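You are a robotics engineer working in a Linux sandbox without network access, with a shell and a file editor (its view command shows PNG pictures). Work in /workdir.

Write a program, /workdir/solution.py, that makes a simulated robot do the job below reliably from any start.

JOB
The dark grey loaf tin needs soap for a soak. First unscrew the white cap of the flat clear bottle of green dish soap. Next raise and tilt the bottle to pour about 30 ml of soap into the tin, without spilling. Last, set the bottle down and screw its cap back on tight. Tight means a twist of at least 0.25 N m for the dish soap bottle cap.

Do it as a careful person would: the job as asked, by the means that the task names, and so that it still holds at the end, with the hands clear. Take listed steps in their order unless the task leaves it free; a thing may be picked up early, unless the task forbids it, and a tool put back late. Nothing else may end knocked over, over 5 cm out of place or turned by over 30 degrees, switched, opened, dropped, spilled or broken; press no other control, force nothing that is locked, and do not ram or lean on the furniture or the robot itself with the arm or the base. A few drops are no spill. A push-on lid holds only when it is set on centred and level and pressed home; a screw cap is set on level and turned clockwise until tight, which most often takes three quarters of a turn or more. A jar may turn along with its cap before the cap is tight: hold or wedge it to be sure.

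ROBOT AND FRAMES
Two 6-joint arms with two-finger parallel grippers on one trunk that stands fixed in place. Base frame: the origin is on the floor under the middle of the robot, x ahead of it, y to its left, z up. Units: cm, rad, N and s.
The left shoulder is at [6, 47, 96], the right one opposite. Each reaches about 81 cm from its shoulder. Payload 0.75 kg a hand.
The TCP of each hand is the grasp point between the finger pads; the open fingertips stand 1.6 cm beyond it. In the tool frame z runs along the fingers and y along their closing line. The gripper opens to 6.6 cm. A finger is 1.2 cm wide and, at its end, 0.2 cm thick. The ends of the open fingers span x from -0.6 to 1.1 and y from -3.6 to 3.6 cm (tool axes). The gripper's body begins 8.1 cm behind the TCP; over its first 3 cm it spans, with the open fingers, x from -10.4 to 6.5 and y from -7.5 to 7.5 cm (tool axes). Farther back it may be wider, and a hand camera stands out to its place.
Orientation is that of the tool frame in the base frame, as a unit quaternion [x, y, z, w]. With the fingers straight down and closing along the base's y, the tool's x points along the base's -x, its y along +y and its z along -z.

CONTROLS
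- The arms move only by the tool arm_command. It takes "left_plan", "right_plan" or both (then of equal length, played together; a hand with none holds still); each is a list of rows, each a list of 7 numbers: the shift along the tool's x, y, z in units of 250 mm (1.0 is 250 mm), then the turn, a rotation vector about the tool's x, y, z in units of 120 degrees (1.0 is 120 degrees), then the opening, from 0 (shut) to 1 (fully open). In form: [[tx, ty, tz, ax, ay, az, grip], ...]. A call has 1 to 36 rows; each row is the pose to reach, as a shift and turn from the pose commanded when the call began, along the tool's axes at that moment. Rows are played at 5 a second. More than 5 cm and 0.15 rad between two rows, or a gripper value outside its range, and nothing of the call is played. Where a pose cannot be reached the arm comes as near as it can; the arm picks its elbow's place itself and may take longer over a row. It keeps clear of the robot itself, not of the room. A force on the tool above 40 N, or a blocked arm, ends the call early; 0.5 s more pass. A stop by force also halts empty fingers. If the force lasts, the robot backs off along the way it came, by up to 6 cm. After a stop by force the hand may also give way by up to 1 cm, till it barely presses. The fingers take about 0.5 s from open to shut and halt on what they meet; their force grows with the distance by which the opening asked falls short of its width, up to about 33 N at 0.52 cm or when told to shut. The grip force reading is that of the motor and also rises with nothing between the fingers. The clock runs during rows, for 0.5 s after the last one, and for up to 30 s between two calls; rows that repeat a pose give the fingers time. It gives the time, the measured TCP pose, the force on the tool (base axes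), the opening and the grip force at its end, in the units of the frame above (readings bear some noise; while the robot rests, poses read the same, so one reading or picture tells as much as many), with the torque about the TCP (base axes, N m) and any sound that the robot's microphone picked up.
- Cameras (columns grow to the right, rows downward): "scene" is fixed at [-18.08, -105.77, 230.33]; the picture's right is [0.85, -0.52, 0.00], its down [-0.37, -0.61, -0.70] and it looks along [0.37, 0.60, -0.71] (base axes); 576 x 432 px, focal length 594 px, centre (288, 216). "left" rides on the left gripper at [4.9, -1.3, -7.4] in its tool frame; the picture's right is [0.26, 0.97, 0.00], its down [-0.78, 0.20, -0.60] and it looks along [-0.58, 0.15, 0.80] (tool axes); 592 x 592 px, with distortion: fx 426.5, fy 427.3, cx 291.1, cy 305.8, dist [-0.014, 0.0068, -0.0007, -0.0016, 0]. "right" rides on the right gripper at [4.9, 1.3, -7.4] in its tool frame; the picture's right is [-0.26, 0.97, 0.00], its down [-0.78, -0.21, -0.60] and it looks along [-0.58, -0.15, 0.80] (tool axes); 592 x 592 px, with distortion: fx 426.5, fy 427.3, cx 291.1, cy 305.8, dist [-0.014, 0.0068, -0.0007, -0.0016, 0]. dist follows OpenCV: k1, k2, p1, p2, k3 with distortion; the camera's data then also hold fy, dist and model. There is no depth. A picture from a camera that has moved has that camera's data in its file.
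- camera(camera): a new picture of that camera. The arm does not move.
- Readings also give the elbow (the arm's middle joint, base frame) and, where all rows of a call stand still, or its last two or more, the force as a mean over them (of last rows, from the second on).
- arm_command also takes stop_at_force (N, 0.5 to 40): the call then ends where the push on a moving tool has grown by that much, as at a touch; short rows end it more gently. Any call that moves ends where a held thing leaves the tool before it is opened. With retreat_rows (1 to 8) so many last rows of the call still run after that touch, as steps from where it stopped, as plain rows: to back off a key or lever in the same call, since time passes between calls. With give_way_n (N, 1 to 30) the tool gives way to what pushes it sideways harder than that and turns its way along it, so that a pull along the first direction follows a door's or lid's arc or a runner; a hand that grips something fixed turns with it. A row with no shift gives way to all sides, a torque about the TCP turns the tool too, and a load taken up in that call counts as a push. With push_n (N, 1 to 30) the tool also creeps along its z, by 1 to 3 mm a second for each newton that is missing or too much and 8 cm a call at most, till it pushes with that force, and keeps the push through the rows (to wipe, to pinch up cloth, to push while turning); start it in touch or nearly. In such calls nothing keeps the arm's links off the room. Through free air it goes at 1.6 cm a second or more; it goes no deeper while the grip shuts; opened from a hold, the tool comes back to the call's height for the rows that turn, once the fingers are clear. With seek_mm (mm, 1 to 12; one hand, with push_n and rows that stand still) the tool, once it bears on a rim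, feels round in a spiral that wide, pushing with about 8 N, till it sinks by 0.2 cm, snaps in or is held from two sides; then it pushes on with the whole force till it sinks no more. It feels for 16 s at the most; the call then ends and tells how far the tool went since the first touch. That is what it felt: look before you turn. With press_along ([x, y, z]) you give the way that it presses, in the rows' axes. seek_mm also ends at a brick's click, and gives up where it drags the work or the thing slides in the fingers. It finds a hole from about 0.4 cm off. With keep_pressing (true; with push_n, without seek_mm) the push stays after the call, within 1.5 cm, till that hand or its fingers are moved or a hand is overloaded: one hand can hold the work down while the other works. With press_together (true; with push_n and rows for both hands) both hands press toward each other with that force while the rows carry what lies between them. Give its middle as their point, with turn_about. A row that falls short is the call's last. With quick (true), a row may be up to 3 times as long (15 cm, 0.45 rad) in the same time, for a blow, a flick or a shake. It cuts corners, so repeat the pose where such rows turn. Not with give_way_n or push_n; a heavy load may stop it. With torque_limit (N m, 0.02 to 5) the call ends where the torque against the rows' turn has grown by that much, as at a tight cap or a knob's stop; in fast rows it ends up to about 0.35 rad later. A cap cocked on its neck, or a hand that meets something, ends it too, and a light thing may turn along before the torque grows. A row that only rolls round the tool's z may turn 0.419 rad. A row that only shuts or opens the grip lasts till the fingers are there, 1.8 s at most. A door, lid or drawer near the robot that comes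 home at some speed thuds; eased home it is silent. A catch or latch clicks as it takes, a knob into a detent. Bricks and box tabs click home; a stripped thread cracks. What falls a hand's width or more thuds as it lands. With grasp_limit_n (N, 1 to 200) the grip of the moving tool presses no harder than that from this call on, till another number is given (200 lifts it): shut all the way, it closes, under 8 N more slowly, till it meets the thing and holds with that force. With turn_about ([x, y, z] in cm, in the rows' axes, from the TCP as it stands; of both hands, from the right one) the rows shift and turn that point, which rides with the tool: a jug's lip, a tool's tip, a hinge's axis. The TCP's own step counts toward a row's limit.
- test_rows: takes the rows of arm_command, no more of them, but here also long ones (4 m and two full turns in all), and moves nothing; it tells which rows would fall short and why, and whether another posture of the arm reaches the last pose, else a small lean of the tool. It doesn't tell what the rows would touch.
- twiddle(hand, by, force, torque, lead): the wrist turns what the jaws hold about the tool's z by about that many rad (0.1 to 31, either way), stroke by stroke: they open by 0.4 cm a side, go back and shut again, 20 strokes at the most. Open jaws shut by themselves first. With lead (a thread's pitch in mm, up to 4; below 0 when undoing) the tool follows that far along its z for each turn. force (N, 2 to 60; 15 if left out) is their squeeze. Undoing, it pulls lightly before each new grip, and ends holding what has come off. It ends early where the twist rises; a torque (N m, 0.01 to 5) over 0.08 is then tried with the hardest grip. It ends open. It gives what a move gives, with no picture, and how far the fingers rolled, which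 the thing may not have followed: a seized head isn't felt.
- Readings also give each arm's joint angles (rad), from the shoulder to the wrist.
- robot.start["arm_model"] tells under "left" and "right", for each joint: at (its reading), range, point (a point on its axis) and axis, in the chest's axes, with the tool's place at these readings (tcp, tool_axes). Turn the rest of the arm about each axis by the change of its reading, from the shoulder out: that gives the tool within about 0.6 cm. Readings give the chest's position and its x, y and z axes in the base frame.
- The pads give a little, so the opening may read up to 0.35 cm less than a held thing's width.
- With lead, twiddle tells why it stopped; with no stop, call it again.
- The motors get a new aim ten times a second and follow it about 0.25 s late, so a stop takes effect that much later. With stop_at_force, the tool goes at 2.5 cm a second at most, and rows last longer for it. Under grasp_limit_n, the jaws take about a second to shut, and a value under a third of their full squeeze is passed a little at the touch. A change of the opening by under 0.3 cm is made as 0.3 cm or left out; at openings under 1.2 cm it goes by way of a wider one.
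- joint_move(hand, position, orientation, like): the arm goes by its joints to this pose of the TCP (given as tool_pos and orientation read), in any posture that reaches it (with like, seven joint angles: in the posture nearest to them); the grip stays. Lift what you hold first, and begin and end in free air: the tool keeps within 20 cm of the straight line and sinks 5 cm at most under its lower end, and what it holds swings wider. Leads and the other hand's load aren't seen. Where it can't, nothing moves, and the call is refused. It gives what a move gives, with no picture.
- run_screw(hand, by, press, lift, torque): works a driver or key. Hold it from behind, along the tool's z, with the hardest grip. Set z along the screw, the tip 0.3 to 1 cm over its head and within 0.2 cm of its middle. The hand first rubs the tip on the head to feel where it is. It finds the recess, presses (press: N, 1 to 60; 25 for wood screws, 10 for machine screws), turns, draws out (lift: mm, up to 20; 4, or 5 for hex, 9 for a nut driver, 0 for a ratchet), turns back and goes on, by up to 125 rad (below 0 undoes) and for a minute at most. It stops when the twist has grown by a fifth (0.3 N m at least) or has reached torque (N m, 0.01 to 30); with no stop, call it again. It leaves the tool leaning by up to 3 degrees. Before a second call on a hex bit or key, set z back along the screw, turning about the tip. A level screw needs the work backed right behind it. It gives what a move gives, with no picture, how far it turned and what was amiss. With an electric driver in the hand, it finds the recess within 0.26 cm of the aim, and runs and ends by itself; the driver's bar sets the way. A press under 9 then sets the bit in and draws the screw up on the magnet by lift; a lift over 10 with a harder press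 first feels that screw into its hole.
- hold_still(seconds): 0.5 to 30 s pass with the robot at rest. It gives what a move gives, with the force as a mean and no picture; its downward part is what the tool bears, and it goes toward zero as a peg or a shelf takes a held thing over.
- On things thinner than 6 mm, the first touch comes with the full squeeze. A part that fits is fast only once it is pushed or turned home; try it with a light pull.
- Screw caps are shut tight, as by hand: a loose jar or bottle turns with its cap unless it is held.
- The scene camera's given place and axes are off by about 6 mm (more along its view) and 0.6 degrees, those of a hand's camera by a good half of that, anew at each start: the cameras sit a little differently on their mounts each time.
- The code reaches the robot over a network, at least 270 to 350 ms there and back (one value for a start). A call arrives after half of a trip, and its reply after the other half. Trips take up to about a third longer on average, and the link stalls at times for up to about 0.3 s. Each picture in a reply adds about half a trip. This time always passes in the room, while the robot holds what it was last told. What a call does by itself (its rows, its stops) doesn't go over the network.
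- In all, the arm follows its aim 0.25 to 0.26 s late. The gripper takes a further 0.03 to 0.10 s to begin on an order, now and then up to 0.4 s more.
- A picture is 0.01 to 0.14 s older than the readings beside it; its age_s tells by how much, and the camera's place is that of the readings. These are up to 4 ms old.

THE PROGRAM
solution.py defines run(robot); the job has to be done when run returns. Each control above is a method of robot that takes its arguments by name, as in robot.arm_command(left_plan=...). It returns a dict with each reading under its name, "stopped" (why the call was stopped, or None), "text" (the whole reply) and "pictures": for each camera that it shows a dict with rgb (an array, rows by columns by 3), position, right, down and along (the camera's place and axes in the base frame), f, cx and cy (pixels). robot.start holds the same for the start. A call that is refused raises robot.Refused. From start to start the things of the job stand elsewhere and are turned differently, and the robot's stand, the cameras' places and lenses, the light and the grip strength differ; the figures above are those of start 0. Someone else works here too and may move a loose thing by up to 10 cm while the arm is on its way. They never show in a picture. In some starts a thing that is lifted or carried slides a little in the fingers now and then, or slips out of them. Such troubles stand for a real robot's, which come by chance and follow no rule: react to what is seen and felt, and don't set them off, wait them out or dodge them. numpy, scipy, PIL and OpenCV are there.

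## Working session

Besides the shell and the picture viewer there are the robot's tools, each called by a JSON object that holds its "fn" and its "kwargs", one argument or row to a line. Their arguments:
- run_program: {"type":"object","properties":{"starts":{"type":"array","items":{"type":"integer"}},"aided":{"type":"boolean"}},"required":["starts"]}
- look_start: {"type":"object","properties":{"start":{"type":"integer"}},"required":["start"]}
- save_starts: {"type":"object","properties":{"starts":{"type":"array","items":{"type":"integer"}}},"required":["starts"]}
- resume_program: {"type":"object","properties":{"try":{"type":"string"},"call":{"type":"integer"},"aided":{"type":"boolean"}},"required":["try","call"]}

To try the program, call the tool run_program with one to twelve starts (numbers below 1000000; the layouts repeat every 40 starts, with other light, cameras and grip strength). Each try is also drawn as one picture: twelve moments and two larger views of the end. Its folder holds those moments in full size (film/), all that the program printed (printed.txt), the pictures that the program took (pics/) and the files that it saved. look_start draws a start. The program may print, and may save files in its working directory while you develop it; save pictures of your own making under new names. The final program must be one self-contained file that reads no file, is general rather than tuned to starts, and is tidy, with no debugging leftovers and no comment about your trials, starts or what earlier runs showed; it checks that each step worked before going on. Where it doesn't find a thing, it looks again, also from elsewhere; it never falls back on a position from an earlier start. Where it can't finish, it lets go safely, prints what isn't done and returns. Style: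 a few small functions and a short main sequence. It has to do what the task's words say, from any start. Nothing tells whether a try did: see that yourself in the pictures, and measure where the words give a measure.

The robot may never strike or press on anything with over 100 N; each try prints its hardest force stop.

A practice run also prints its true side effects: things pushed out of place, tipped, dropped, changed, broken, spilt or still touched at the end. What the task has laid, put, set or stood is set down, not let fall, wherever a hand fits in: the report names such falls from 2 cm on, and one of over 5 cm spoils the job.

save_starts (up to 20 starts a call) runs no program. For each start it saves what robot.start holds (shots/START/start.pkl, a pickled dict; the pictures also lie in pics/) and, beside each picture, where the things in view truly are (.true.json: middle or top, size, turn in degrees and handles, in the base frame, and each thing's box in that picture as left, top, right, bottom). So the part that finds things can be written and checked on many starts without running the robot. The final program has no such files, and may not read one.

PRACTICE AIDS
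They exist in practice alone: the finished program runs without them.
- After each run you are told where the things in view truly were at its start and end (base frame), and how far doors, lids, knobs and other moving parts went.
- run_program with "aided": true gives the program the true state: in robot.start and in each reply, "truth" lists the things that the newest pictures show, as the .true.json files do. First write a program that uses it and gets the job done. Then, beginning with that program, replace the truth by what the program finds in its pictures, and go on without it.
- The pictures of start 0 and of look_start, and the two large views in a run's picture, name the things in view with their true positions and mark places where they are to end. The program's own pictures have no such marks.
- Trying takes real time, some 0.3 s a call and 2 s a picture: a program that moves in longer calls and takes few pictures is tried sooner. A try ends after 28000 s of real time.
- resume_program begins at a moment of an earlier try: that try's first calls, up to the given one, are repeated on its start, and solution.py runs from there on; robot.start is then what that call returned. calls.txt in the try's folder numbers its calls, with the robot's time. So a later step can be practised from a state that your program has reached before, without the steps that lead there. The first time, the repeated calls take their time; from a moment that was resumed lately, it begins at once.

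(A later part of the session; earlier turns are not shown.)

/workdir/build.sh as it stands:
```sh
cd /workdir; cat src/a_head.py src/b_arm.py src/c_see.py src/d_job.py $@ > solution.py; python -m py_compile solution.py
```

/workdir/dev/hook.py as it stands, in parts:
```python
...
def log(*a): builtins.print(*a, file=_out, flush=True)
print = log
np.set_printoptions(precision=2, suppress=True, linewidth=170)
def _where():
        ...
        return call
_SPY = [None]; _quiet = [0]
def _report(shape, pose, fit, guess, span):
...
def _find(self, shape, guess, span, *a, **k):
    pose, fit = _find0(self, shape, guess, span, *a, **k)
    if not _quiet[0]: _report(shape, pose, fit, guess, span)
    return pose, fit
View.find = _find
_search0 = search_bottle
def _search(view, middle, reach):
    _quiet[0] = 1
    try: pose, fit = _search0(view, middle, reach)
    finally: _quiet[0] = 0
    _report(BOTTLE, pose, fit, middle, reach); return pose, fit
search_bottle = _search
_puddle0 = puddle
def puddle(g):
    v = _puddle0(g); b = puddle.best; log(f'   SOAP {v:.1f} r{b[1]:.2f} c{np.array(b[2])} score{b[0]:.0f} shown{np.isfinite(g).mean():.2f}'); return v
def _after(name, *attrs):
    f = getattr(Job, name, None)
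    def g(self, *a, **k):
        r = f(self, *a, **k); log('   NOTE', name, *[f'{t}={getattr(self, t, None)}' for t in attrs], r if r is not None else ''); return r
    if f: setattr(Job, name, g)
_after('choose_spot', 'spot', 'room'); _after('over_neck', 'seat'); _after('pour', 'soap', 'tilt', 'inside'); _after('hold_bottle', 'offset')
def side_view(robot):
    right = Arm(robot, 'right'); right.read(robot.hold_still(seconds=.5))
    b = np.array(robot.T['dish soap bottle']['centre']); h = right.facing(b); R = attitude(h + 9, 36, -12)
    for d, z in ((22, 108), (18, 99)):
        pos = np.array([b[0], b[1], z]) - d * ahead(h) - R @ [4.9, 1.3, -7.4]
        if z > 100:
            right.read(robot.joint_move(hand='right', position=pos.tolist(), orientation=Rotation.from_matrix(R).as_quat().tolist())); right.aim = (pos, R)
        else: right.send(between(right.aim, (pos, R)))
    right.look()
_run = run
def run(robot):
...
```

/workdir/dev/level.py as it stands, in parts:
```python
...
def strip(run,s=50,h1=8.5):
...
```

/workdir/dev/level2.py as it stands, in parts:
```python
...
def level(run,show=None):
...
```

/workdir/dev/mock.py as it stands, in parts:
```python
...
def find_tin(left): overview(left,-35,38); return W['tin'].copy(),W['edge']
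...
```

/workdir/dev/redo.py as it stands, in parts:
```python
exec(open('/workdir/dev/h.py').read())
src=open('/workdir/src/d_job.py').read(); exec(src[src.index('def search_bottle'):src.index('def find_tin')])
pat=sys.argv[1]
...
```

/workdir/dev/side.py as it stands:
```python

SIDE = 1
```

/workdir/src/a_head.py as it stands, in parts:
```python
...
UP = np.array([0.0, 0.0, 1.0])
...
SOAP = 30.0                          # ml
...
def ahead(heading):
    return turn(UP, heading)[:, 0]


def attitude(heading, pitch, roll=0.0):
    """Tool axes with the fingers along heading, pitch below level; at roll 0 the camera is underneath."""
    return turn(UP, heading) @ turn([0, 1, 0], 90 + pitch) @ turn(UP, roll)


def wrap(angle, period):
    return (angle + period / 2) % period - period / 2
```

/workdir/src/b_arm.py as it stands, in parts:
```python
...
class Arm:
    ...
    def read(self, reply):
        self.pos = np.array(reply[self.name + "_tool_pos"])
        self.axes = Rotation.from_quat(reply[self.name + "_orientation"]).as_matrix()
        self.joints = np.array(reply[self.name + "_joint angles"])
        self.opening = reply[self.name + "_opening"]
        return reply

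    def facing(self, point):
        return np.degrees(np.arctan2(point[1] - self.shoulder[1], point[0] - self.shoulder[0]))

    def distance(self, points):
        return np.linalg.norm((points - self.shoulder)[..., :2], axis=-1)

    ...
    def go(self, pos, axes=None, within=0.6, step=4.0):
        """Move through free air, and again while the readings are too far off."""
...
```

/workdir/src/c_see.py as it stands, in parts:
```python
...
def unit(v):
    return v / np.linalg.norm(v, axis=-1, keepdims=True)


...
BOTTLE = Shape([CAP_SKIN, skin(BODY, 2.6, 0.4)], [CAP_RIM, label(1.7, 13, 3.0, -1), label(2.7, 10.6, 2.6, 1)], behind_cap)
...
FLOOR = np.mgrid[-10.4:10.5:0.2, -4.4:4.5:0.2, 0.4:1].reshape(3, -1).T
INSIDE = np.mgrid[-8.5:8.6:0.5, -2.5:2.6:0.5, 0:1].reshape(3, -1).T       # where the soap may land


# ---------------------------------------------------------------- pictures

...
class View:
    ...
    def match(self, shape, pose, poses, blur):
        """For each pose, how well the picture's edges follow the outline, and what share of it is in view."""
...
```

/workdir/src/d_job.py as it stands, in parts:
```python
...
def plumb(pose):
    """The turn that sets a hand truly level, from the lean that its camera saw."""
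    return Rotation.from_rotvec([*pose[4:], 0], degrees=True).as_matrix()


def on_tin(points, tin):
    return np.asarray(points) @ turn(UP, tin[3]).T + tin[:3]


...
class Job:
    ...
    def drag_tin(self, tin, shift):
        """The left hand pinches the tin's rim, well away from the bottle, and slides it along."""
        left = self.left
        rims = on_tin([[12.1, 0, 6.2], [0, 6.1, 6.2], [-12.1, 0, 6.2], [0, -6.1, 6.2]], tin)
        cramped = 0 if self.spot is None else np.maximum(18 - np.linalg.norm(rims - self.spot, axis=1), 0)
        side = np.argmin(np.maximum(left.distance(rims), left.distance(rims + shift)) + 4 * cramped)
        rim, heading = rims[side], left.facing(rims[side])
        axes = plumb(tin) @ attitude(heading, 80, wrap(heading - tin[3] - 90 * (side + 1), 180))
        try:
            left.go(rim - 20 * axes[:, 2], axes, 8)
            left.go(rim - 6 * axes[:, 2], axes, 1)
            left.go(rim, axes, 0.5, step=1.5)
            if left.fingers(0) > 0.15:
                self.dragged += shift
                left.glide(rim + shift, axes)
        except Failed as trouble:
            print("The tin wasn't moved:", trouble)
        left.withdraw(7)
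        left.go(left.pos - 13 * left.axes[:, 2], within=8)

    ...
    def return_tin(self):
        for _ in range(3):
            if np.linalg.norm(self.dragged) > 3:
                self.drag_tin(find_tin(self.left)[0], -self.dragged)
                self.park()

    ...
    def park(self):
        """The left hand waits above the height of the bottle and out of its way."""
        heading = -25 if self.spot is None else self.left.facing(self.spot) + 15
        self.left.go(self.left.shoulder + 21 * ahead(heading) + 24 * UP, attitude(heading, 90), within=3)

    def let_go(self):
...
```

```bash
cd /workdir; python dev/mock.py 0 0 22 | tail -9 | cut -c1-150;  python dev/mock.py 0 0 8 | grep -E "^set_down" | awk 'NR%2==0' | head -40
```

```text
lim [(0.15, 22, 'park<let_go<fetch<fetch<open_bottle')]
LR [(4.38, 22, 'rest<grip_cap<unscrew<open_bottle')]
handtin [(0.9, 22, 'roll<trickle<pour')]
handB [(20.37, 22, 'overview<find_bottle<fetch<fetch<open_bottle')]
Lbottle [(7.49, 22, 'carry<raise_bottle<pour')]
tilt [(16.81, 22, 'set_down<close_bottle')]
tiltmax [(60.0, 22, 'rest<aim_mouth<pour')]
Btin [(3.69, 22, 'carry<aim_mouth<pour')]
sight [(62.0, 22, 'find<aim_mouth<pour')]
set_down<clo [ 58.4   5.9 109.1] [ 61.9  -1.2 103. ] 53 [  9.1   8.3   8.3 -17.6   4.6   8.6] [ 24.4  36.8 120. ]
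set_down<clo [ 58.4   5.9 110.4] [ 61.1   0.5 102.4] 38 [  9.1   8.2   8.  -16.8   4.6  10.4] [ 24.4  36.8 120. ]
set_down<clo [ 58.4   6.  111. ] [ 60.6   1.5 102.3] 30 [  9.1   8.2   7.8 -16.4   4.5  11.3] [ 24.4  36.8 120. ]
set_down<clo [ 58.4   6.  111. ] [ 60.3   2.1 102. ] 26 [  9.1   8.2   7.8 -16.4   4.5  12. ] [ 24.4  36.8 120. ]
set_down<clo [ 58.4   6.  111. ] [ 59.5   3.6 101.3] 15 [  9.1   8.2   7.8 -16.4   4.5  13.9] [ 24.4  36.8 120. ]
set_down<clo [ 58.4   6.  111. ] [ 58.7   5.3 101. ] 4 [  9.1   8.2   7.8 -16.4   4.5  15.7] [ 24.4  36.8 120. ]
set_down<clo [ 58.4   6.  111. ] [ 58.4   6.  101. ] 0 [  9.1   8.2   7.8 -16.4   4.5  16.5] [ 24.4  36.8 120. ]
set_down<clo [ 58.    6.2 111. ] [ 57.9   6.1 101. ] 1 [  9.1   8.1   7.9 -16.1   4.5  16.2] [ 24.4  36.8 120. ]
set_down<clo [ 56.7   6.8 111.1] [ 56.3   6.5 101.1] 3 [  9.3   7.9   8.1 -15.1   4.4  15.2] [ 24.4  36.8 120. ]
set_down<clo [ 54.7   7.8 111.3] [ 53.9   7.1 101.3] 6 [  9.6   7.5   8.4 -13.6   4.3  13.7] [ 24.4  36.8 120. ]
set_down<clo [ 51.7   9.1 111.6] [ 50.5   7.9 101.8] 10 [  9.9   6.9   8.9 -11.6   4.1  11.7] [ 24.4  36.8 120. ]
set_down<clo [ 48.1  10.6 112.2] [ 46.6   8.9 102.5] 13 [10.3  6.3  9.3 -9.4  3.9  9.4] [ 24.4  36.8 120. ]
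set_down<clo [ 44.   11.9 113.2] [ 42.4   9.8 103.5] 15 [10.7  5.7  9.8 -7.   3.7  7.1] [ 24.4  36.8 120. ]
set_down<clo [ 39.8  12.9 114.4] [ 38.3  10.5 104.8] 16 [11.   5.1 10.3 -4.8  3.6  4.8] [ 24.4  36.8 120. ]
set_down<clo [ 36.2  13.6 115.7] [ 34.8  11.1 106.1] 16 [11.4  4.6 10.7 -2.8  3.4  2.8] [ 24.4  36.8 120. ]
set_down<clo [ 33.3  14.  116.9] [ 32.2  11.5 107.3] 16 [11.6  4.2 11.1 -1.3  3.3  1.3] [ 24.4  36.8 120. ]
set_down<clo [ 31.5  14.1 117.7] [ 30.5  11.7 108.1] 15 [11.8  3.9 11.3 -0.3  3.2  0.3] [ 24.4  36.8 120. ]
set_down<clo [ 30.9  14.1 118. ] [ 29.9  11.7 108.3] 15 [11.8  3.8 11.3  0.   3.1 -0. ] [ 24.4  36.8 120. ]
set_down<clo [ 31.3  15.1 116.9] [ 30.5  13.  107.2] 13 [11.8  4.2 11.3  0.   2.5 -0. ] [ 24.4  36.8 120. ]
set_down<clo [ 32.2  17.4 114.1] [ 31.7  16.  104.2] 9 [11.8  5.1 11.3  0.   0.8 -0. ] [ 24.4  36.8 120. ]
set_down<clo [ 33.1  19.4 110.7] [ 32.8  18.8 100.7] 4 [11.8  6.2 11.2 -0.  -1.   0. ] [ 24.4  36.8 120. ]
set_down<clo [ 33.5  20.4 108.3] [33.4 20.3 98.3] 0 [11.8  6.9 11.2 -0.  -2.3  0. ] [ 24.4  36.8 120. ]
set_down<clo [ 33.5  20.5 107.5] [33.5 20.5 97.5] 0 [11.8  7.  11.2 -0.  -2.5  0. ] [ 24.4  36.8 120. ]
set_down<clo [ 33.5  20.6 104.7] [33.5 20.6 94.7] 0 [11.8  7.4 11.6  0.  -3.2  0. ] [ 24.4  36.8 120. ]
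set_down<clo [ 33.5  20.5 103. ] [33.5 20.5 93. ] 0 [11.8  7.6 11.8  0.  -3.7  0. ] [ 24.4  36.8 120. ]
```

```bash
cd /workdir; python - <<'E'
s=open('/workdir/src/d_job.py').read()
s=s.replace('''        heading = -25 if self.spot is None else self.left.facing(self.spot) + 15
        self.left.go(self.left.shoulder + 21 * ahead(heading) + 24 * UP, attitude(heading, 90), within=3)
''','''        self.left.go(self.left.shoulder + [21, 0, 24], attitude(0, 90), within=3)
''')
s=s.replace('''        cramped = 0 if self.spot is None else np.maximum(18 - np.linalg.norm(rims - self.spot, axis=1), 0)
        side = np.argmin(np.maximum(left.distance(rims), left.distance(rims + shift)) + 4 * cramped)
        rim, heading = rims[side], left.facing(rims[side])
''','''        room = 57 - np.maximum(left.distance(rims), left.distance(rims + shift))
        if self.spot is not None:
            room = np.minimum(room, np.linalg.norm((rims - self.spot)[:, :2], axis=1) - 15)
        side = np.argmax(room)
        rim, heading = rims[side], left.facing(rims[side])
''')
open('/workdir/src/d_job.py','w').write(s)
E
python dev/mock.py 0 0 | cut -c1-260; echo; python dev/mock.py 1 6 | cut -c1-260
```

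```text
17 35.0 [67.1 22. ] [39.5 22.  90. ] [-5.  -0.5  0. ] ['drag8', 'drag8', 'About 30 ml of 30 ml are in the tin; the cap is tight.']
30 25.0 [50.8 24.6] [31.  15.5 90. ] [5.  0.5 0. ] ['drag3', 'About 30 ml of 30 ml are in the tin; the cap is tight.']
lim [(0.01, 13, 'overview<find_bottle<fetch<fetch<open_bottle'), (0.02, 10, 'overview<find_bottle<fetch<fetch<open_bottle'), (0.02, 39, 'overview<find_bottle<fetch<fetch<open_bottle')]
LR [(4.35, 24, 'roll<unscrew<open_bottle'), (4.37, 30, 'roll<unscrew<open_bottle'), (4.38, 1, 'rest<grip_cap<unscrew<open_bottle')]
handtin [(0.9, 1, 'roll<trickle<pour'), (0.9, 2, 'roll<trickle<pour'), (0.9, 4, 'roll<trickle<pour')]
handB [(-0.85, 17, 'drag_tin<drag<return_tin'), (14.67, 18, 'overview<find_bottle<fetch<fetch<open_bottle'), (15.14, 39, 'overview<find_bottle<fetch<fetch<open_bottle')]
Lbottle [(13.2, 32, 'watch<aim_mouth<pour'), (13.44, 30, 'watch<aim_mouth<pour'), (13.52, 37, 'watch<aim_mouth<pour')]
tilt [(32.86, 20, 'aim_mouth<pour'), (32.86, 0, 'set_down<close_bottle'), (30.0, 37, 'set_down<close_bottle')]
tiltmax [(60.0, 39, 'aim_mouth<pour'), (60.0, 38, 'aim_mouth<pour'), (60.0, 37, 'rest<aim_mouth<pour')]
Btin [(2.63, 39, 'carry<aim_mouth<pour'), (3.08, 24, 'carry<raise_bottle<pour'), (3.21, 38, 'carry<raise_bottle<pour')]
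sight [(54.0, 16, 'find<aim_mouth<pour'), (54.0, 39, 'find<aim_mouth<pour'), (56.0, 29, 'find<aim_mouth<pour')]

0 30.0 [51.9 24.4] [34.5 16.5 90. ] [-7. -1.  0.] ['drag2', 'About 30 ml of 30 ml are in the tin; the cap is tight.']
11 25.0 [57.1 22.5] [33.  21.5 90. ] [4. 1. 0.] ['drag4', 'drag4', 'About 30 ml of 30 ml are in the tin; the cap is tight.']
12 25.0 [54.9 25. ] [32. 23. 90.] [4. 1. 0.] ['drag4', 'drag4', 'About 30 ml of 30 ml are in the tin; the cap is tight.']
17 35.0 [62.9 21.8] [39.5 22.  90. ] [-8. -1.  0.] ['drag5', 'drag5', 'About 30 ml of 30 ml are in the tin; the cap is tight.']
19 30.0 [60.  25.1] [36.5 21.  90. ] [7.5 1.  0. ] ['drag5', 'drag5', 'About 30 ml of 30 ml are in the tin; the cap is tight.']
30 25.0 [53.5 23.1] [32.5 18.5 90. ] [6.5 1.  0. ] ['drag3', 'About 30 ml of 30 ml are in the tin; the cap is tight.']
37 25.0 [57.6 22.1] [33.5 21.  90. ] [1.  0.5 0. ] ['drag3', 'drag3', 'About 30 ml of 30 ml are in the tin; the cap is tight.']
lim [(0.01, 13, 'overview<find_bottle<fetch<fetch<open_bottle'), (0.02, 10, 'overview<find_bottle<fetch<fetch<open_bottle'), (0.02, 39, 'overview<find_bottle<fetch<fetch<open_bottle')]
LR [(2.43, 17, 'rest<grip_cap<unscrew<open_bottle'), (2.7, 14, 'roll<unscrew<open_bottle'), (2.71, 19, 'rest<grip_cap<unscrew<open_bottle')]
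handtin [(0.9, 0, 'roll<trickle<pour'), (0.9, 2, 'roll<trickle<pour'), (0.9, 3, 'roll<trickle<pour')]
handB [(4.81, 17, 'drag_tin<drag<return_tin'), (6.78, 12, 'drag_tin<drag<return_tin'), (6.99, 19, 'drag_tin<drag<return_tin')]
Lbottle [(11.34, 17, 'watch<aim_mouth<pour'), (12.18, 0, 'rest<watch<check_mouth<aim_mouth<pour'), (12.22, 12, 'rest<watch<check_mouth<aim_mouth<pour')]
tilt [(37.5, 15, 'aim_mouth<pour'), (32.86, 37, 'aim_mouth<pour'), (32.86, 33, 'aim_mouth<pour')]
tiltmax [(60.0, 39, 'aim_mouth<pour'), (60.0, 38, 'rest<aim_mouth<pour'), (60.0, 37, 'aim_mouth<pour')]
Btin [(1.54, 0, 'carry<raise_bottle<pour'), (1.91, 38, 'carry<raise_bottle<pour'), (2.12, 31, 'carry<raise_bottle<pour')]
sight [(56.0, 16, 'find<aim_mouth<pour'), (56.0, 29, 'find<aim_mouth<pour'), (58.0, 1, 'find<aim_mouth<pour')]
```

```bash
cd /workdir; python - <<'E'
s=open('/workdir/src/d_job.py').read()
s=s.replace('''        rims = on_tin([[12.1, 0, 6.2], [0, 6.1, 6.2], [-12.1, 0, 6.2], [0, -6.1, 6.2]], tin)
        room = 57 - np.maximum(left.distance(rims), left.distance(rims + shift))
        if self.spot is not None:
            room = np.minimum(room, np.linalg.norm((rims - self.spot)[:, :2], axis=1) - 15)
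        side = np.argmax(room)
        rim, heading = rims[side], left.facing(rims[side])
        axes = plumb(tin) @ attitude(heading, 80, wrap(heading - tin[3] - 90 * (side + 1), 180))
''','''        rims = on_tin(PINCHES * [1, 1, 0] + 6.2 * UP, tin)
        room = 57 - np.maximum(left.distance(rims), left.distance(rims + shift))
        if self.spot is not None:
            room = np.minimum(room, np.linalg.norm((rims - self.spot)[:, :2], axis=1) - 15)
        rim, wall = rims[np.argmax(room)], tin[3] + PINCHES[np.argmax(room), 2]
        axes = plumb(tin) @ attitude(left.facing(rim), 80, wrap(left.facing(rim) - wall, 180))
''')
s=s.replace('''            if np.linalg.norm(self.dragged) > 3:
                self.drag_tin(find_tin(self.left)[0], -self.dragged)
''','''            if np.linalg.norm(self.dragged) > 3:
                self.drag_tin(find_tin(self.left)[0], 2 * unit(self.dragged) - self.dragged)
''')
open('/workdir/src/d_job.py','w').write(s)
s=open('/workdir/src/c_see.py').read()
s=s.replace('''# where the soap may land
''','''# where the soap may land
PINCHES = np.array([[x, y, 0] for x in (-7, -3.5, 0, 3.5, 7) for y in (-6.1, 6.1)]
                   + [[-12.1, 0, 90], [12.1, 0, 90]])                     # places on the rim, and the way that it runs
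''')
open('/workdir/src/c_see.py','w').write(s)
E
python dev/mock.py 0 0 | grep -E "^(17|30|handB)"| cut -c1-260; echo; python dev/mock.py 2 8 | cut -c1-200
```

```text
17 35.0 [65.8 20.5] [39.5 22.  90. ] [-5.  -0.5  0. ] ['drag8', 'drag6', 'About 30 ml of 30 ml are in the tin; the cap is tight.']
30 25.0 [50.8 24.6] [31.  15.5 90. ] [5.  0.5 0. ] ['drag3', 'About 30 ml of 30 ml are in the tin; the cap is tight.']
handB [(3.09, 17, 'drag_tin<drag<return_tin'), (14.67, 18, 'overview<find_bottle<fetch<fetch<open_bottle'), (15.14, 39, 'overview<find_bottle<fetch<fetch<open_bottle')]

9 25.0 [56.6 24.4] [33.5 20.5 90. ] [ 6.  -0.5  0. ] ['drag4', 'drag2', 'About 30 ml of 30 ml are in the tin; the cap is tight.']
17 35.0 [65.9 27.4] [39.5 22.  90. ] [-5.5 -0.5  0. ] ['drag13', 'drag11', 'About 30 ml of 30 ml are in the tin; the cap is tight.']
20 25.0 [60.6 25.2] [33.5 20.5 90. ] [2.5 0.5 0. ] ['drag8', 'drag6', 'About 30 ml of 30 ml are in the tin; the cap is tight.']
28 25.0 [58.9 17.8] [33.5 20.5 90. ] [-4. -1.  0.] ['drag3', 'About 30 ml of 30 ml are in the tin; the cap is tight.']
32 25.0 [59.8 24.6] [33.5 20.5 90. ] [-6.  -0.5  0. ] ['drag6', 'drag4', 'About 30 ml of 30 ml are in the tin; the cap is tight.']
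35 25.0 [59.8 19.1] [33.5 20.5 90. ] [-2.  0.  0.] ['drag3', 'About 30 ml of 30 ml are in the tin; the cap is tight.']
lim [(0.01, 13, 'overview<find_bottle<fetch<fetch<open_bottle'), (0.02, 10, 'overview<find_bottle<fetch<fetch<open_bottle'), (0.02, 39, 'overview<find_bottle<fetch<fetch<open_bottle')]
LR [(2.39, 26, 'roll<unscrew<open_bottle'), (2.74, 13, 'roll<unscrew<open_bottle'), (2.92, 8, 'grip_cap<unscrew<open_bottle')]
handtin [(-1.38, 24, 'grip_waist<hold_bottle<open_bottle'), (0.9, 0, 'roll<trickle<pour'), (0.9, 1, 'roll<trickle<pour')]
handB [(3.07, 17, 'drag_tin<drag<return_tin'), (6.28, 20, 'drag_tin<drag<return_tin'), (6.6, 32, 'drag_tin<drag<return_tin')]
Lbottle [(10.63, 37, 'watch<check_mouth<aim_mouth<pour'), (11.95, 13, 'watch<aim_mouth<pour'), (12.29, 3, 'rest<watch<check_mouth<aim_mouth<pour')]
tilt [(44.99, 33, 'set_down<close_bottle'), (44.99, 19, 'aim_mouth<pour'), (35.66, 24, 'aim_mouth<pour')]
tiltmax [(60.0, 39, 'aim_mouth<pour'), (60.0, 38, 'aim_mouth<pour'), (60.0, 37, 'aim_mouth<pour')]
Btin [(1.84, 26, 'carry<raise_bottle<pour'), (2.42, 27, 'carry<raise_bottle<pour'), (2.87, 24, 'carry<aim_mouth<pour')]
sight [(52.0, 29, 'find<aim_mouth<pour'), (56.0, 22, 'find<aim_mouth<pour'), (56.0, 33, 'find<aim_mouth<pour')]
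```

```bash
cd /workdir; python - <<'E'
s=open('/workdir/dev/hook.py').read()
old=s[s.index("_search0 = search_bottle"):s.index("def side_view")]
new='''_search0 = search_bottle
def _search(view, middle, reach):
    _quiet[0] = 1; _all.clear()
    try: pose = _search0(view, middle, reach)
    finally: _quiet[0] = 0
    p, fit = max(_all, key=lambda f: f[1])
    _report(BOTTLE, p, fit, middle, reach)
    if pose is None or len(_all) > 8: log('   SEARCH', len(_all) // 8, 'NONE' if pose is None else '')
    return pose
search_bottle = _search
_puddle0 = puddle
def puddle(g, landing):
    v = _puddle0(g, landing); b = puddle.best; log(f'   SOAP {v:.1f} r{b[1]:.2f} off{np.array(b[-1])} score{b[0]:.0f} shown{np.isfinite(g).mean():.2f}'); return v
def _after(name, *attrs):
    f = getattr(Job, name, None)
    def g(self, *a, **k):
        r = f(self, *a, **k); log('   NOTE', name, *[f'{t}={getattr(self, t, None)}' for t in attrs], r if r is not None else ''); return r
    if f: setattr(Job, name, g)
_after('choose_spot', 'spot'); _after('over_neck', 'seat'); _after('trickle', 'soap'); _after('pour', 'soap', 'landing'); _after('hold_bottle', 'offset'); _after('tighten'); _after('drag_tin', 'dragged')
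_cm = Job.check_mouth
def g(self):
    r = _cm(self); T = _SPY[0].T; b, t = T['dish soap bottle'], T['loaf tin']
    up = -(self.level.T @ self.right.axes)[:, 0]; m = np.array(b['centre']) + 10.65 * up - t['centre']
    log(f"   MOUTH thought-true{(self.mouth[0] - self.tin[:3] - m)[:2]} seen-true{self.mouth[1] - self.tin[:3] - m - 3.5 * UP} corr{r:.1f} tinerr{(self.tin[:2] - t['centre'][:2])}"); return r
Job.check_mouth = g
'''
s=s.replace(old,new)
s=s.replace("    if not _quiet[0]: _report(shape, pose, fit, guess, span)\n","    _all.append((pose, fit))\n    if not _quiet[0]: _report(shape, pose, fit, guess, span)\n").replace("_SPY = [None]; _quiet = [0]","_SPY = [None]; _quiet = [0]; _all = []")
s=s.replace("print = log\n","def print(*a): log('SAYS', *a); builtins.print(*a)\n")
s=s.replace("    if t:\n        c =","    if t and nm != '?':\n        c =")
open('/workdir/dev/hook.py','w').write(s)
E
cat > dev/sum.py <<'E'
import sys,re,glob
for d in sorted(glob.glob(f'/workdir/runs/{sys.argv[1]}_start*'),key=lambda d:int(d.split('start')[-1])):
    L=open(d+'/out.txt').read().split('\n'); o=[]
    fits={}
    for i,l in enumerate(L):
        l=re.sub(r'\s+',' ',l).replace('[ ','[').replace(' ]',']').strip()
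        if l.startswith('FIT'):
            w=l.split(); fits.setdefault(w[1],[]).append(float(w[2]))
            if 'MISS' in l and float(w[2])>.47: o.append(f'MISS({w[1]} {w[2]} {L[i-1].split()[1]})')
        elif l.startswith('SEARCH'): o.append(l[7:]+'@'+L[i-2].split()[1])
        elif l.startswith('SAYS') and 'About' not in l: o.append('"'+l[5:110]+'"')
        elif l.startswith('MOUTH') and len(sys.argv)>2: o.append(l[6:].split(' tinerr')[0].replace('thought-true','T').replace('seen-true','S'))
        elif l.startswith('NOTE trickle'): o.append('tilt'+l.split()[-1])
        elif l.startswith('NOTE pour'):
            s=re.sub(r'\s+',' ',L[i-1]).split(' score')[0].replace('[ ','[').strip(); o.append(s+' '+l[l.index('landing'):].replace('landing=','at'))
        elif l.startswith(('NOTE tighten','NOTE drag')): o.append(l[5:])
        elif 'stopped' in l and 'torque' not in l: o.append('STOP '+' '.join(l.split()[:4])+' '+l[l.index('stopped'):][:90])
        elif 'Traceback' in l: o.append('EXC')
    calls=[l for l in L if re.match(r'\d+ \d+s',l)]
    n=lambda p:sum(p in l for l in calls)
    tq=[re.search(r'Mz(\S+)',l).group(1) for l in calls if 'roll<tighten' in l and 'torque' in l]
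    end=re.search(r'B\[.*?t\d+ C\[.*?t\d+',calls[-1]) if calls else None
    print(d.split('/')[-1][4:],calls[-1].split()[1] if calls else '',' '.join(f'{k[0]}{min(v):.2f}' for k,v in fits.items()),f"stir{n('stir')} strokes{n('fingers<tighten')//2+1} Mz{','.join(tq)}",end.group(0).replace(', ',',') if end else '','|','; '.join(o))
E
sh build.sh dev/side.py dev/hook.py
```

```text
(no output)
```

{"fn": "run_program", "kwargs": {
  "starts": [0,2,9,13,16,17,18,25,30,31,37,39],
  "aided": true
}}

```text
start 0: the program ran to its end; ended at 1251 s after 507 calls; force stops 1, the hardest at 40 N; side effects: none; picture: runs/020_start0/film.png
truly, at the start (base frame, cm): dish soap bottle middle [58.4, -13.4, 100.7], turned 140.0 degrees; loaf tin middle [57.4, 20.9, 93.5], turned 9.0 degrees; dish brush middle [37.0, 75.0, 92.0], turned -90.0 degrees; porridge bowl middle [65.5, 38.5, 93.4], turned -90.0 degrees; dish soap bottle cap middle [58.4, -13.4, 110.8], turned 140.0 degrees
truly, at the end (base frame, cm): dish soap bottle middle [31.0, 20.5, 100.7], turned 64.0 degrees; loaf tin middle [56.0, 18.4, 93.5], turned 4.0 degrees; dish soap bottle cap middle [31.0, 20.5, 110.8], turned 126.0 degrees; top drawer middle [52.5, 13.4, 77.4], slid to 0.0 (shut 0.0, open 42.0); dish brush middle [37.0, 75.0, 92.0], turned -90.0 degrees
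truly, parts that move: tap lever turns from 0 (shut) to 26 (open) degrees: 0 at the start, 0 to 0 on the way, 0 at the end; top drawer slides from 0 (shut) to 420 (open) mm: 0 at the start, 0 to 0 on the way, 0 at the end; tap temperature collar turns from 0 (shut) to 88 (open) degrees: -0 at the start, -0 to -0 on the way, -0 at the end; second drawer slides from 0 (shut) to 420 (open) mm: 0 at the start, 0 to 0 on the way, 0 at the end; spray bottle trigger turns from 0 (shut) to 20 (open) degrees: -0 at the start, -0 to -0 on the way, -0 at the end; kettle switch turns from 0 (shut) to 14 (open) degrees: 0 at the start, 0 to 0 on the way, 0 at the end; kettle lid turns from 0 (shut) to 82 (open) degrees: -0 at the start, -0 to -0 on the way, -0 at the end
The pouring was broken off: the bottle couldn't be aimed at the tin
Beginning again: the right arm was stopped: stopped in row 4 (right hand): the force on the tool passed its limit at 40 N (the readings are from after the stop); the commanded pose is now the measured one
The pouring was broken off: the bottle couldn't be aimed at the tin
About 0 ml of 30 ml are in the tin; the cap is tight.

start 2: the program ran to its end; ended at 473 s after 222 calls; force stops 0; side effects: none; picture: runs/020_start2/film.png
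truly, at the start (base frame, cm): dish soap bottle middle [58.8, -12.9, 100.7], turned -6.0 degrees; loaf tin middle [52.0, 17.0, 93.5], turned -90.0 degrees; dish brush middle [32.0, 75.0, 92.0], turned -90.0 degrees; porridge bowl middle [60.5, 38.5, 93.4], turned -90.0 degrees; used fork middle [60.0, 51.0, 91.1], turned -6.0 degrees; mug of coffee middle [59.0, 66.5, 94.7], turned -120.0 degrees; greasy spoon middle [60.0, 56.0, 90.9], turned 3.0 degrees; dish soap bottle cap middle [58.8, -12.9, 110.8], turned -6.0 degrees
truly, at the end (base frame, cm): dish soap bottle middle [34.1, 20.4, 100.7], turned 67.0 degrees; loaf tin middle [52.0, 17.0, 93.5], turned -90.0 degrees; dish soap bottle cap middle [34.1, 20.4, 110.8], turned -80.0 degrees; dish brush middle [32.0, 75.0, 92.0], turned -90.0 degrees; porridge bowl middle [60.5, 38.5, 93.4], turned -90.0 degrees; used mug middle [71.0, 1.5, 94.7], turned -140.0 degrees
truly, parts that move: tap spout turns from 0 (shut) to -70 (open) degrees: 0 at the start, 0 to 0 on the way, 0 at the end; tap lever turns from 0 (shut) to 26 (open) degrees: 0 at the start, 0 to 0 on the way, 0 at the end; tap temperature collar turns from 0 (shut) to 88 (open) degrees: -0 at the start, -0 to -0 on the way, -0 at the end; top drawer slides from 0 (shut) to 420 (open) mm: 0 at the start, 0 to 0 on the way, 0 at the end; second drawer slides from 0 (shut) to 420 (open) mm: 0 at the start, 0 to 0 on the way, 0 at the end; spray bottle trigger turns from 0 (shut) to 20 (open) degrees: -0 at the start, -0 to -0 on the way, -0 at the end
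About 27 ml of 30 ml are in the tin; the cap is tight.

start 9: the program ran to its end; ended at 517 s after 269 calls; force stops 0; side effects: none; picture: runs/020_start9/film.png
truly, at the start (base frame, cm): dish soap bottle middle [51.4, -2.8, 100.7], turned 35.0 degrees; loaf tin middle [52.0, 27.0, 93.5], turned -90.0 degrees; porridge bowl middle [60.5, 48.5, 93.4], turned -90.0 degrees; dish brush middle [32.0, 85.0, 92.0], turned -90.0 degrees; used fork middle [60.0, 61.0, 91.1], turned -6.0 degrees
truly, at the end (base frame, cm): dish soap bottle middle [32.5, 21.2, 100.7], turned 69.0 degrees; loaf tin middle [52.0, 27.0, 93.5], turned -90.0 degrees; dish soap bottle cap middle [32.5, 21.2, 110.8], turned -73.0 degrees; top drawer middle [47.5, 23.4, 77.4], slid to 0.0 (shut 0.0, open 42.0); second drawer middle [47.4, 23.4, 60.9], slid to 0.0 (shut 0.0, open 42.0); used mug middle [71.0, 11.5, 94.7], turned -140.0 degrees; porridge bowl middle [60.5, 48.5, 93.4], turned -90.0 degrees
truly, parts that move: tap lever turns from 0 (shut) to 26 (open) degrees: 0 at the start, 0 to 0 on the way, 0 at the end; top drawer slides from 0 (shut) to 420 (open) mm: 0 at the start, 0 to 0 on the way, 0 at the end; second drawer slides from 0 (shut) to 420 (open) mm: 0 at the start, 0 to 0 on the way, 0 at the end; spray bottle trigger turns from 0 (shut) to 20 (open) degrees: -0 at the start, -0 to -0 on the way, -0 at the end
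About 43 ml of 30 ml are in the tin; the cap is tight.

start 13: the program ran to its end; ended at 513 s after 216 calls; force stops 0; side effects: none; picture: runs/020_start13/film.png
truly, at the start (base frame, cm): dish soap bottle middle [66.8, -20.9, 100.7], turned 102.0 degrees; loaf tin middle [59.4, 13.3, 93.5], turned 173.0 degrees; dish brush middle [32.0, 70.0, 92.0], turned -90.0 degrees; dish soap bottle cap middle [66.8, -20.9, 110.8], turned 102.0 degrees; mug of coffee middle [59.0, 61.5, 94.7], turned -120.0 degrees; porridge bowl middle [60.5, 33.5, 93.4], turned -90.0 degrees; used fork middle [60.0, 46.0, 91.1], turned -6.0 degrees; greasy spoon middle [60.0, 51.0, 90.9], turned 3.0 degrees
truly, at the end (base frame, cm): dish soap bottle middle [32.5, 21.3, 100.7], turned 70.0 degrees; loaf tin middle [59.4, 13.3, 93.5], turned 173.0 degrees; dish soap bottle cap middle [32.5, 21.3, 110.8], turned -79.0 degrees; top drawer middle [47.5, 8.4, 77.4], slid to 0.0 (shut 0.0, open 42.0); dish brush middle [32.0, 70.0, 92.0], turned -90.0 degrees; porridge bowl middle [60.5, 33.5, 93.4], turned -90.0 degrees; second drawer middle [47.4, 8.4, 60.9], slid to 0.0 (shut 0.0, open 42.0)
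truly, parts that move: tap spout turns from 0 (shut) to -70 (open) degrees: 0 at the start, 0 to 0 on the way, 0 at the end; tap lever turns from 0 (shut) to 26 (open) degrees: 0 at the start, 0 to 0 on the way, 0 at the end; tap temperature collar turns from 0 (shut) to 88 (open) degrees: -0 at the start, -0 to -0 on the way, -0 at the end; spray bottle trigger turns from 0 (shut) to 20 (open) degrees: -0 at the start, -0 to -0 on the way, -0 at the end; top drawer slides from 0 (shut) to 420 (open) mm: 0 at the start, 0 to 0 on the way, 0 at the end; second drawer slides from 0 (shut) to 420 (open) mm: 0 at the start, 0 to 0 on the way, 0 at the end
About 41 ml of 30 ml are in the tin; the cap is tight.

start 16: the program ran to its end; ended at 868 s after 284 calls; force stops 2, the hardest at 47 N; side effects: none; picture: runs/020_start16/film.png
truly, at the start (base frame, cm): dish soap bottle middle [69.1, -11.8, 100.7], turned -27.0 degrees; loaf tin middle [62.3, 14.7, 93.5], turned 73.0 degrees; dish brush middle [42.0, 80.0, 92.0], turned -90.0 degrees
truly, at the end (base frame, cm): dish soap bottle middle [42.2, 21.2, 100.7], turned 61.0 degrees; loaf tin middle [62.3, 14.7, 93.5], turned 73.0 degrees; dish soap bottle cap middle [42.2, 21.2, 110.8], turned 61.0 degrees; top drawer middle [57.5, 18.4, 77.4], slid to 0.0 (shut 0.0, open 42.0); second drawer middle [57.4, 18.4, 60.9], slid to 0.0 (shut 0.0, open 42.0); dish brush middle [42.0, 80.0, 92.0], turned -90.0 degrees; used mug middle [81.0, 6.5, 94.7], turned -140.0 degrees
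truly, parts that move: tap spout turns from 0 (shut) to -70 (open) degrees: 0 at the start, 0 to 0 on the way, 0 at the end; tap lever turns from 0 (shut) to 26 (open) degrees: 0 at the start, 0 to 0 on the way, 0 at the end; tap temperature collar turns from 0 (shut) to 88 (open) degrees: -0 at the start, -0 to -0 on the way, -0 at the end; top drawer slides from 0 (shut) to 420 (open) mm: 0 at the start, 0 to 0 on the way, 0 at the end; second drawer slides from 0 (shut) to 420 (open) mm: 0 at the start, 0 to 0 on the way, 0 at the end
Beginning again: the left hand doesn't see the bottle
Beginning again: the left hand doesn't see the bottle
Beginning again: the left arm was stopped: stopped in row 3 (left hand): the force on the tool passed its limit at 47 N (the readings are from after the stop) (hand on the other arm); the commanded pose is now the measured one
Beginning again: the right arm was stopped: stopped in row 5 (right hand): the force on the tool passed its limit at 40 N (the readings are from after the stop); the commanded pose is now the measured one
The job is not finished: the bottle is not to be seen
About 0 ml of 30 ml are in the tin; the cap is tight.

start 17: the program ran to its end; ended at 601 s after 276 calls; force stops 0; side effects: none; picture: runs/020_start17/film.png
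truly, at the start (base frame, cm): dish soap bottle middle [55.1, -4.9, 100.7], turned -15.0 degrees; loaf tin middle [67.1, 22.0, 93.5], turned -3.0 degrees; dish brush middle [42.0, 80.0, 92.0], turned -90.0 degrees
truly, at the end (base frame, cm): dish soap bottle middle [38.0, 23.2, 100.7], turned 57.0 degrees; loaf tin middle [66.3, 26.7, 93.5], turned 5.0 degrees; dish soap bottle cap middle [38.0, 23.2, 110.8], turned -89.0 degrees; top drawer middle [57.5, 18.4, 77.4], slid to 0.0 (shut 0.0, open 42.0); second drawer middle [57.4, 18.4, 60.9], slid to 0.0 (shut 0.0, open 42.0)
truly, parts that move: top drawer slides from 0 (shut) to 420 (open) mm: 0 at the start, 0 to 0 on the way, 0 at the end; kettle switch turns from 0 (shut) to 14 (open) degrees: 0 at the start, 0 to 0 on the way, 0 at the end; second drawer slides from 0 (shut) to 420 (open) mm: 0 at the start, 0 to 0 on the way, 0 at the end; spray bottle trigger turns from 0 (shut) to 20 (open) degrees: -0 at the start, -0 to -0 on the way, -0 at the end; kettle lid turns from 0 (shut) to 82 (open) degrees: -0 at the start, -0 to -0 on the way, -0 at the end
About 35 ml of 30 ml are in the tin; the cap is tight.

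start 18: the program ran to its end; ended at 479 s after 210 calls; force stops 0; side effects: none; picture: runs/020_start18/film.png
truly, at the start (base frame, cm): dish soap bottle middle [55.1, -20.2, 100.7], turned 110.0 degrees; loaf tin middle [52.1, 14.4, 93.5], turned 15.0 degrees; dish brush middle [32.0, 70.0, 92.0], turned -90.0 degrees; mug of coffee middle [59.0, 61.5, 94.7], turned -120.0 degrees; porridge bowl middle [60.5, 33.5, 93.4], turned -90.0 degrees; used fork middle [60.0, 46.0, 91.1], turned -6.0 degrees; greasy spoon middle [60.0, 51.0, 90.9], turned 3.0 degrees
truly, at the end (base frame, cm): dish soap bottle middle [33.5, 22.7, 100.7], turned 65.0 degrees; loaf tin middle [52.1, 14.4, 93.5], turned 15.0 degrees; dish soap bottle cap middle [33.5, 22.7, 110.8], turned -84.0 degrees; top drawer middle [47.5, 8.4, 77.4], slid to 0.0 (shut 0.0, open 42.0); dish brush middle [32.0, 70.0, 92.0], turned -90.0 degrees; porridge bowl middle [60.5, 33.5, 93.4], turned -90.0 degrees; second drawer middle [47.4, 8.4, 60.9], slid to 0.0 (shut 0.0, open 42.0)
truly, parts that move: tap spout turns from 0 (shut) to -70 (open) degrees: 0 at the start, 0 to 0 on the way, 0 at the end; tap lever turns from 0 (shut) to 26 (open) degrees: 0 at the start, 0 to 0 on the way, 0 at the end; tap temperature collar turns from 0 (shut) to 88 (open) degrees: -0 at the start, -0 to -0 on the way, -0 at the end; top drawer slides from 0 (shut) to 420 (open) mm: 0 at the start, 0 to 0 on the way, 0 at the end; second drawer slides from 0 (shut) to 420 (open) mm: 0 at the start, 0 to 0 on the way, 0 at the end; spray bottle trigger turns from 0 (shut) to 20 (open) degrees: -0 at the start, -0 to -0 on the way, -0 at the end
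About 33 ml of 30 ml are in the tin; the cap is tight.

start 25: the program ran to its end; ended at 457 s after 214 calls; force stops 0; side effects: none; picture: runs/020_start25/film.png
truly, at the start (base frame, cm): dish soap bottle middle [49.4, -4.8, 100.7], turned -12.0 degrees; loaf tin middle [54.3, 20.1, 93.5], turned 86.0 degrees; porridge bowl middle [60.5, 43.5, 93.4], turned -90.0 degrees; dish brush middle [32.0, 80.0, 92.0], turned -90.0 degrees; used fork middle [60.0, 56.0, 91.1], turned -6.0 degrees; greasy spoon middle [60.0, 61.0, 90.9], turned 3.0 degrees; mug of coffee middle [59.0, 71.5, 94.7], turned -120.0 degrees
truly, at the end (base frame, cm): dish soap bottle middle [35.4, 18.8, 100.7], turned 59.0 degrees; loaf tin middle [54.3, 20.1, 93.5], turned 86.0 degrees; dish soap bottle cap middle [35.4, 18.8, 110.8], turned -90.0 degrees; used mug middle [71.0, 6.5, 94.7], turned -140.0 degrees; dish brush middle [32.0, 80.0, 92.0], turned -90.0 degrees; porridge bowl middle [60.5, 43.5, 93.4], turned -90.0 degrees
truly, parts that move: top drawer slides from 0 (shut) to 420 (open) mm: 0 at the start, 0 to 0 on the way, 0 at the end; spray bottle trigger turns from 0 (shut) to 20 (open) degrees: -0 at the start, -0 to -0 on the way, -0 at the end
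About 35 ml of 30 ml are in the tin; the cap is tight.

start 30: the program ran to its end; ended at 564 s after 243 calls; force stops 0; side effects: none; picture: runs/020_start30/film.png
truly, at the start (base frame, cm): dish soap bottle middle [63.2, -6.4, 100.7], turned -43.0 degrees; loaf tin middle [52.2, 26.8, 93.5], turned -175.0 degrees; porridge bowl middle [60.5, 43.5, 93.4], turned -90.0 degrees; dish brush middle [32.0, 80.0, 92.0], turned -90.0 degrees; used fork middle [60.0, 56.0, 91.1], turned -6.0 degrees; greasy spoon middle [60.0, 61.0, 90.9], turned 3.0 degrees; mug of coffee middle [59.0, 71.5, 94.7], turned -120.0 degrees
truly, at the end (base frame, cm): dish soap bottle middle [31.4, 17.7, 100.7], turned 65.0 degrees; loaf tin middle [51.5, 26.9, 93.5], turned -168.0 degrees; dish soap bottle cap middle [31.4, 17.7, 110.8], turned -81.0 degrees; top drawer middle [47.5, 18.4, 77.4], slid to 0.0 (shut 0.0, open 42.0); dish brush middle [32.0, 80.0, 92.0], turned -90.0 degrees; second drawer middle [47.4, 18.4, 60.9], slid to 0.0 (shut 0.0, open 42.0); porridge bowl middle [60.5, 43.5, 93.4], turned -90.0 degrees
truly, parts that move: top drawer slides from 0 (shut) to 420 (open) mm: 0 at the start, 0 to 0 on the way, 0 at the end; second drawer slides from 0 (shut) to 420 (open) mm: 0 at the start, 0 to 0 on the way, 0 at the end; kettle switch turns from 0 (shut) to 14 (open) degrees: 0 at the start, 0 to 0 on the way, 0 at the end; tap spout turns from 0 (shut) to -70 (open) degrees: 0 at the start, 0 to 0 on the way, 0 at the end; tap lever turns from 0 (shut) to 26 (open) degrees: 0 at the start, 0 to 0 on the way, 0 at the end; tap temperature collar turns from 0 (shut) to 88 (open) degrees: -0 at the start, -0 to -0 on the way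, -0 at the end; spray bottle trigger turns from 0 (shut) to 20 (open) degrees: -0 at the start, -0 to -0 on the way, -0 at the end; kettle lid turns from 0 (shut) to 82 (open) degrees: -0 at the start, -0 to -0 on the way, -0 at the end
About 34 ml of 30 ml are in the tin; the cap is tight.

start 31: the program ran to its end; ended at 456 s after 226 calls; force stops 0; side effects: none; picture: runs/020_start31/film.png
truly, at the start (base frame, cm): dish soap bottle middle [56.3, -23.2, 100.7], turned -172.0 degrees; loaf tin middle [50.5, 10.0, 93.5], turned 115.0 degrees; dish brush middle [32.0, 70.0, 92.0], turned -90.0 degrees; dish soap bottle cap middle [56.3, -23.2, 110.8], turned -172.0 degrees; mug of coffee middle [59.0, 61.5, 94.7], turned -120.0 degrees; porridge bowl middle [60.5, 33.5, 93.4], turned -90.0 degrees; used fork middle [60.0, 46.0, 91.1], turned -6.0 degrees; greasy spoon middle [60.0, 51.0, 90.9], turned 3.0 degrees
truly, at the end (base frame, cm): dish soap bottle middle [29.9, 22.6, 100.7], turned -110.0 degrees; loaf tin middle [50.5, 10.0, 93.5], turned 115.0 degrees; dish brush middle [32.0, 70.0, 92.0], turned -90.0 degrees; dish soap bottle cap middle [55.7, 44.7, 91.5], turned -101.0 degrees; porridge bowl middle [60.5, 33.5, 93.4], turned -90.0 degrees; mug of coffee middle [59.0, 61.5, 94.7], turned -120.0 degrees
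truly, parts that move: tap spout turns from 0 (shut) to -70 (open) degrees: 0 at the start, 0 to 0 on the way, 0 at the end; tap lever turns from 0 (shut) to 26 (open) degrees: 0 at the start, 0 to 0 on the way, 0 at the end; tap temperature collar turns from 0 (shut) to 88 (open) degrees: -0 at the start, -0 to -0 on the way, -0 at the end; top drawer slides from 0 (shut) to 420 (open) mm: 0 at the start, 0 to 0 on the way, 0 at the end; spray bottle trigger turns from 0 (shut) to 20 (open) degrees: -0 at the start, -0 to -0 on the way, -0 at the end
The job is not finished: the left arm was stopped: stopped in row 29 (left hand): the held thing left the tool; the commanded pose is now the measured one
About 37 ml of 30 ml are in the tin; the cap is off.

start 37: the program ran to its end; ended at 542 s after 256 calls; force stops 0; side effects: none; picture: runs/020_start37/film.png
truly, at the start (base frame, cm): dish soap bottle middle [57.9, -1.5, 100.7], turned -76.0 degrees; loaf tin middle [52.0, 23.3, 93.5], turned 169.0 degrees; porridge bowl middle [60.5, 43.5, 93.4], turned -90.0 degrees; dish brush middle [32.0, 80.0, 92.0], turned -90.0 degrees; used fork middle [60.0, 56.0, 91.1], turned -6.0 degrees; greasy spoon middle [60.0, 61.0, 90.9], turned 3.0 degrees; mug of coffee middle [59.0, 71.5, 94.7], turned -120.0 degrees
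truly, at the end (base frame, cm): dish soap bottle middle [33.6, 20.7, 100.7], turned -111.0 degrees; loaf tin middle [51.9, 21.9, 93.5], turned 175.0 degrees; dish soap bottle cap middle [33.6, 20.7, 110.8], turned 111.0 degrees; top drawer middle [47.5, 18.4, 77.4], slid to 0.0 (shut 0.0, open 42.0); second drawer middle [47.4, 18.4, 60.9], slid to 0.0 (shut 0.0, open 42.0); dish brush middle [32.0, 80.0, 92.0], turned -90.0 degrees; used mug middle [71.0, 6.5, 94.7], turned -140.0 degrees; porridge bowl middle [60.5, 43.5, 93.4], turned -90.0 degrees
truly, parts that move: top drawer slides from 0 (shut) to 420 (open) mm: 0 at the start, 0 to 0 on the way, 0 at the end; second drawer slides from 0 (shut) to 420 (open) mm: 0 at the start, 0 to 0 on the way, 0 at the end; spray bottle trigger turns from 0 (shut) to 20 (open) degrees: -0 at the start, -0 to -0 on the way, -0 at the end
About 28 ml of 30 ml are in the tin; the cap is tight.

start 39: the program ran to its end; ended at 465 s after 215 calls; force stops 0; side effects: none; picture: runs/020_start39/film.png
truly, at the start (base frame, cm): dish soap bottle middle [56.1, -20.4, 100.7], turned 165.0 degrees; loaf tin middle [52.0, -0.6, 93.5], turned 89.0 degrees; dish brush middle [32.0, 60.0, 92.0], turned -90.0 degrees; dish soap bottle cap middle [56.1, -20.4, 110.8], turned 165.0 degrees; mug of coffee middle [59.0, 51.5, 94.7], turned -120.0 degrees; greasy spoon middle [60.0, 41.0, 90.9], turned 3.0 degrees; used fork middle [60.0, 36.0, 91.1], turned -6.0 degrees; porridge bowl middle [60.5, 23.5, 93.4], turned -90.0 degrees
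truly, at the end (base frame, cm): dish soap bottle middle [36.3, 20.6, 100.7], turned -116.0 degrees; loaf tin middle [52.3, -0.2, 93.5], turned 90.0 degrees; dish soap bottle cap middle [36.3, 20.6, 110.8], turned 86.0 degrees; dish brush middle [32.0, 60.0, 92.0], turned -90.0 degrees; porridge bowl middle [60.5, 23.5, 93.4], turned -90.0 degrees; used fork middle [60.0, 36.0, 91.1], turned -6.0 degrees; tomato middle [74.4, 19.8, 92.6]; greasy spoon middle [60.0, 41.0, 90.9], turned 3.0 degrees; mug of coffee middle [59.0, 51.5, 94.7], turned -120.0 degrees
truly, parts that move: spray bottle trigger turns from 0 (shut) to 20 (open) degrees: -0 at the start, -0 to -0 on the way, -0 at the end; kettle switch turns from 0 (shut) to 14 (open) degrees: 0 at the start, 0 to 0 on the way, 0 at the end; top drawer slides from 0 (shut) to 420 (open) mm: 0 at the start, 0 to 0 on the way, 0 at the end
About 27 ml of 30 ml are in the tin; the cap is tight.
```

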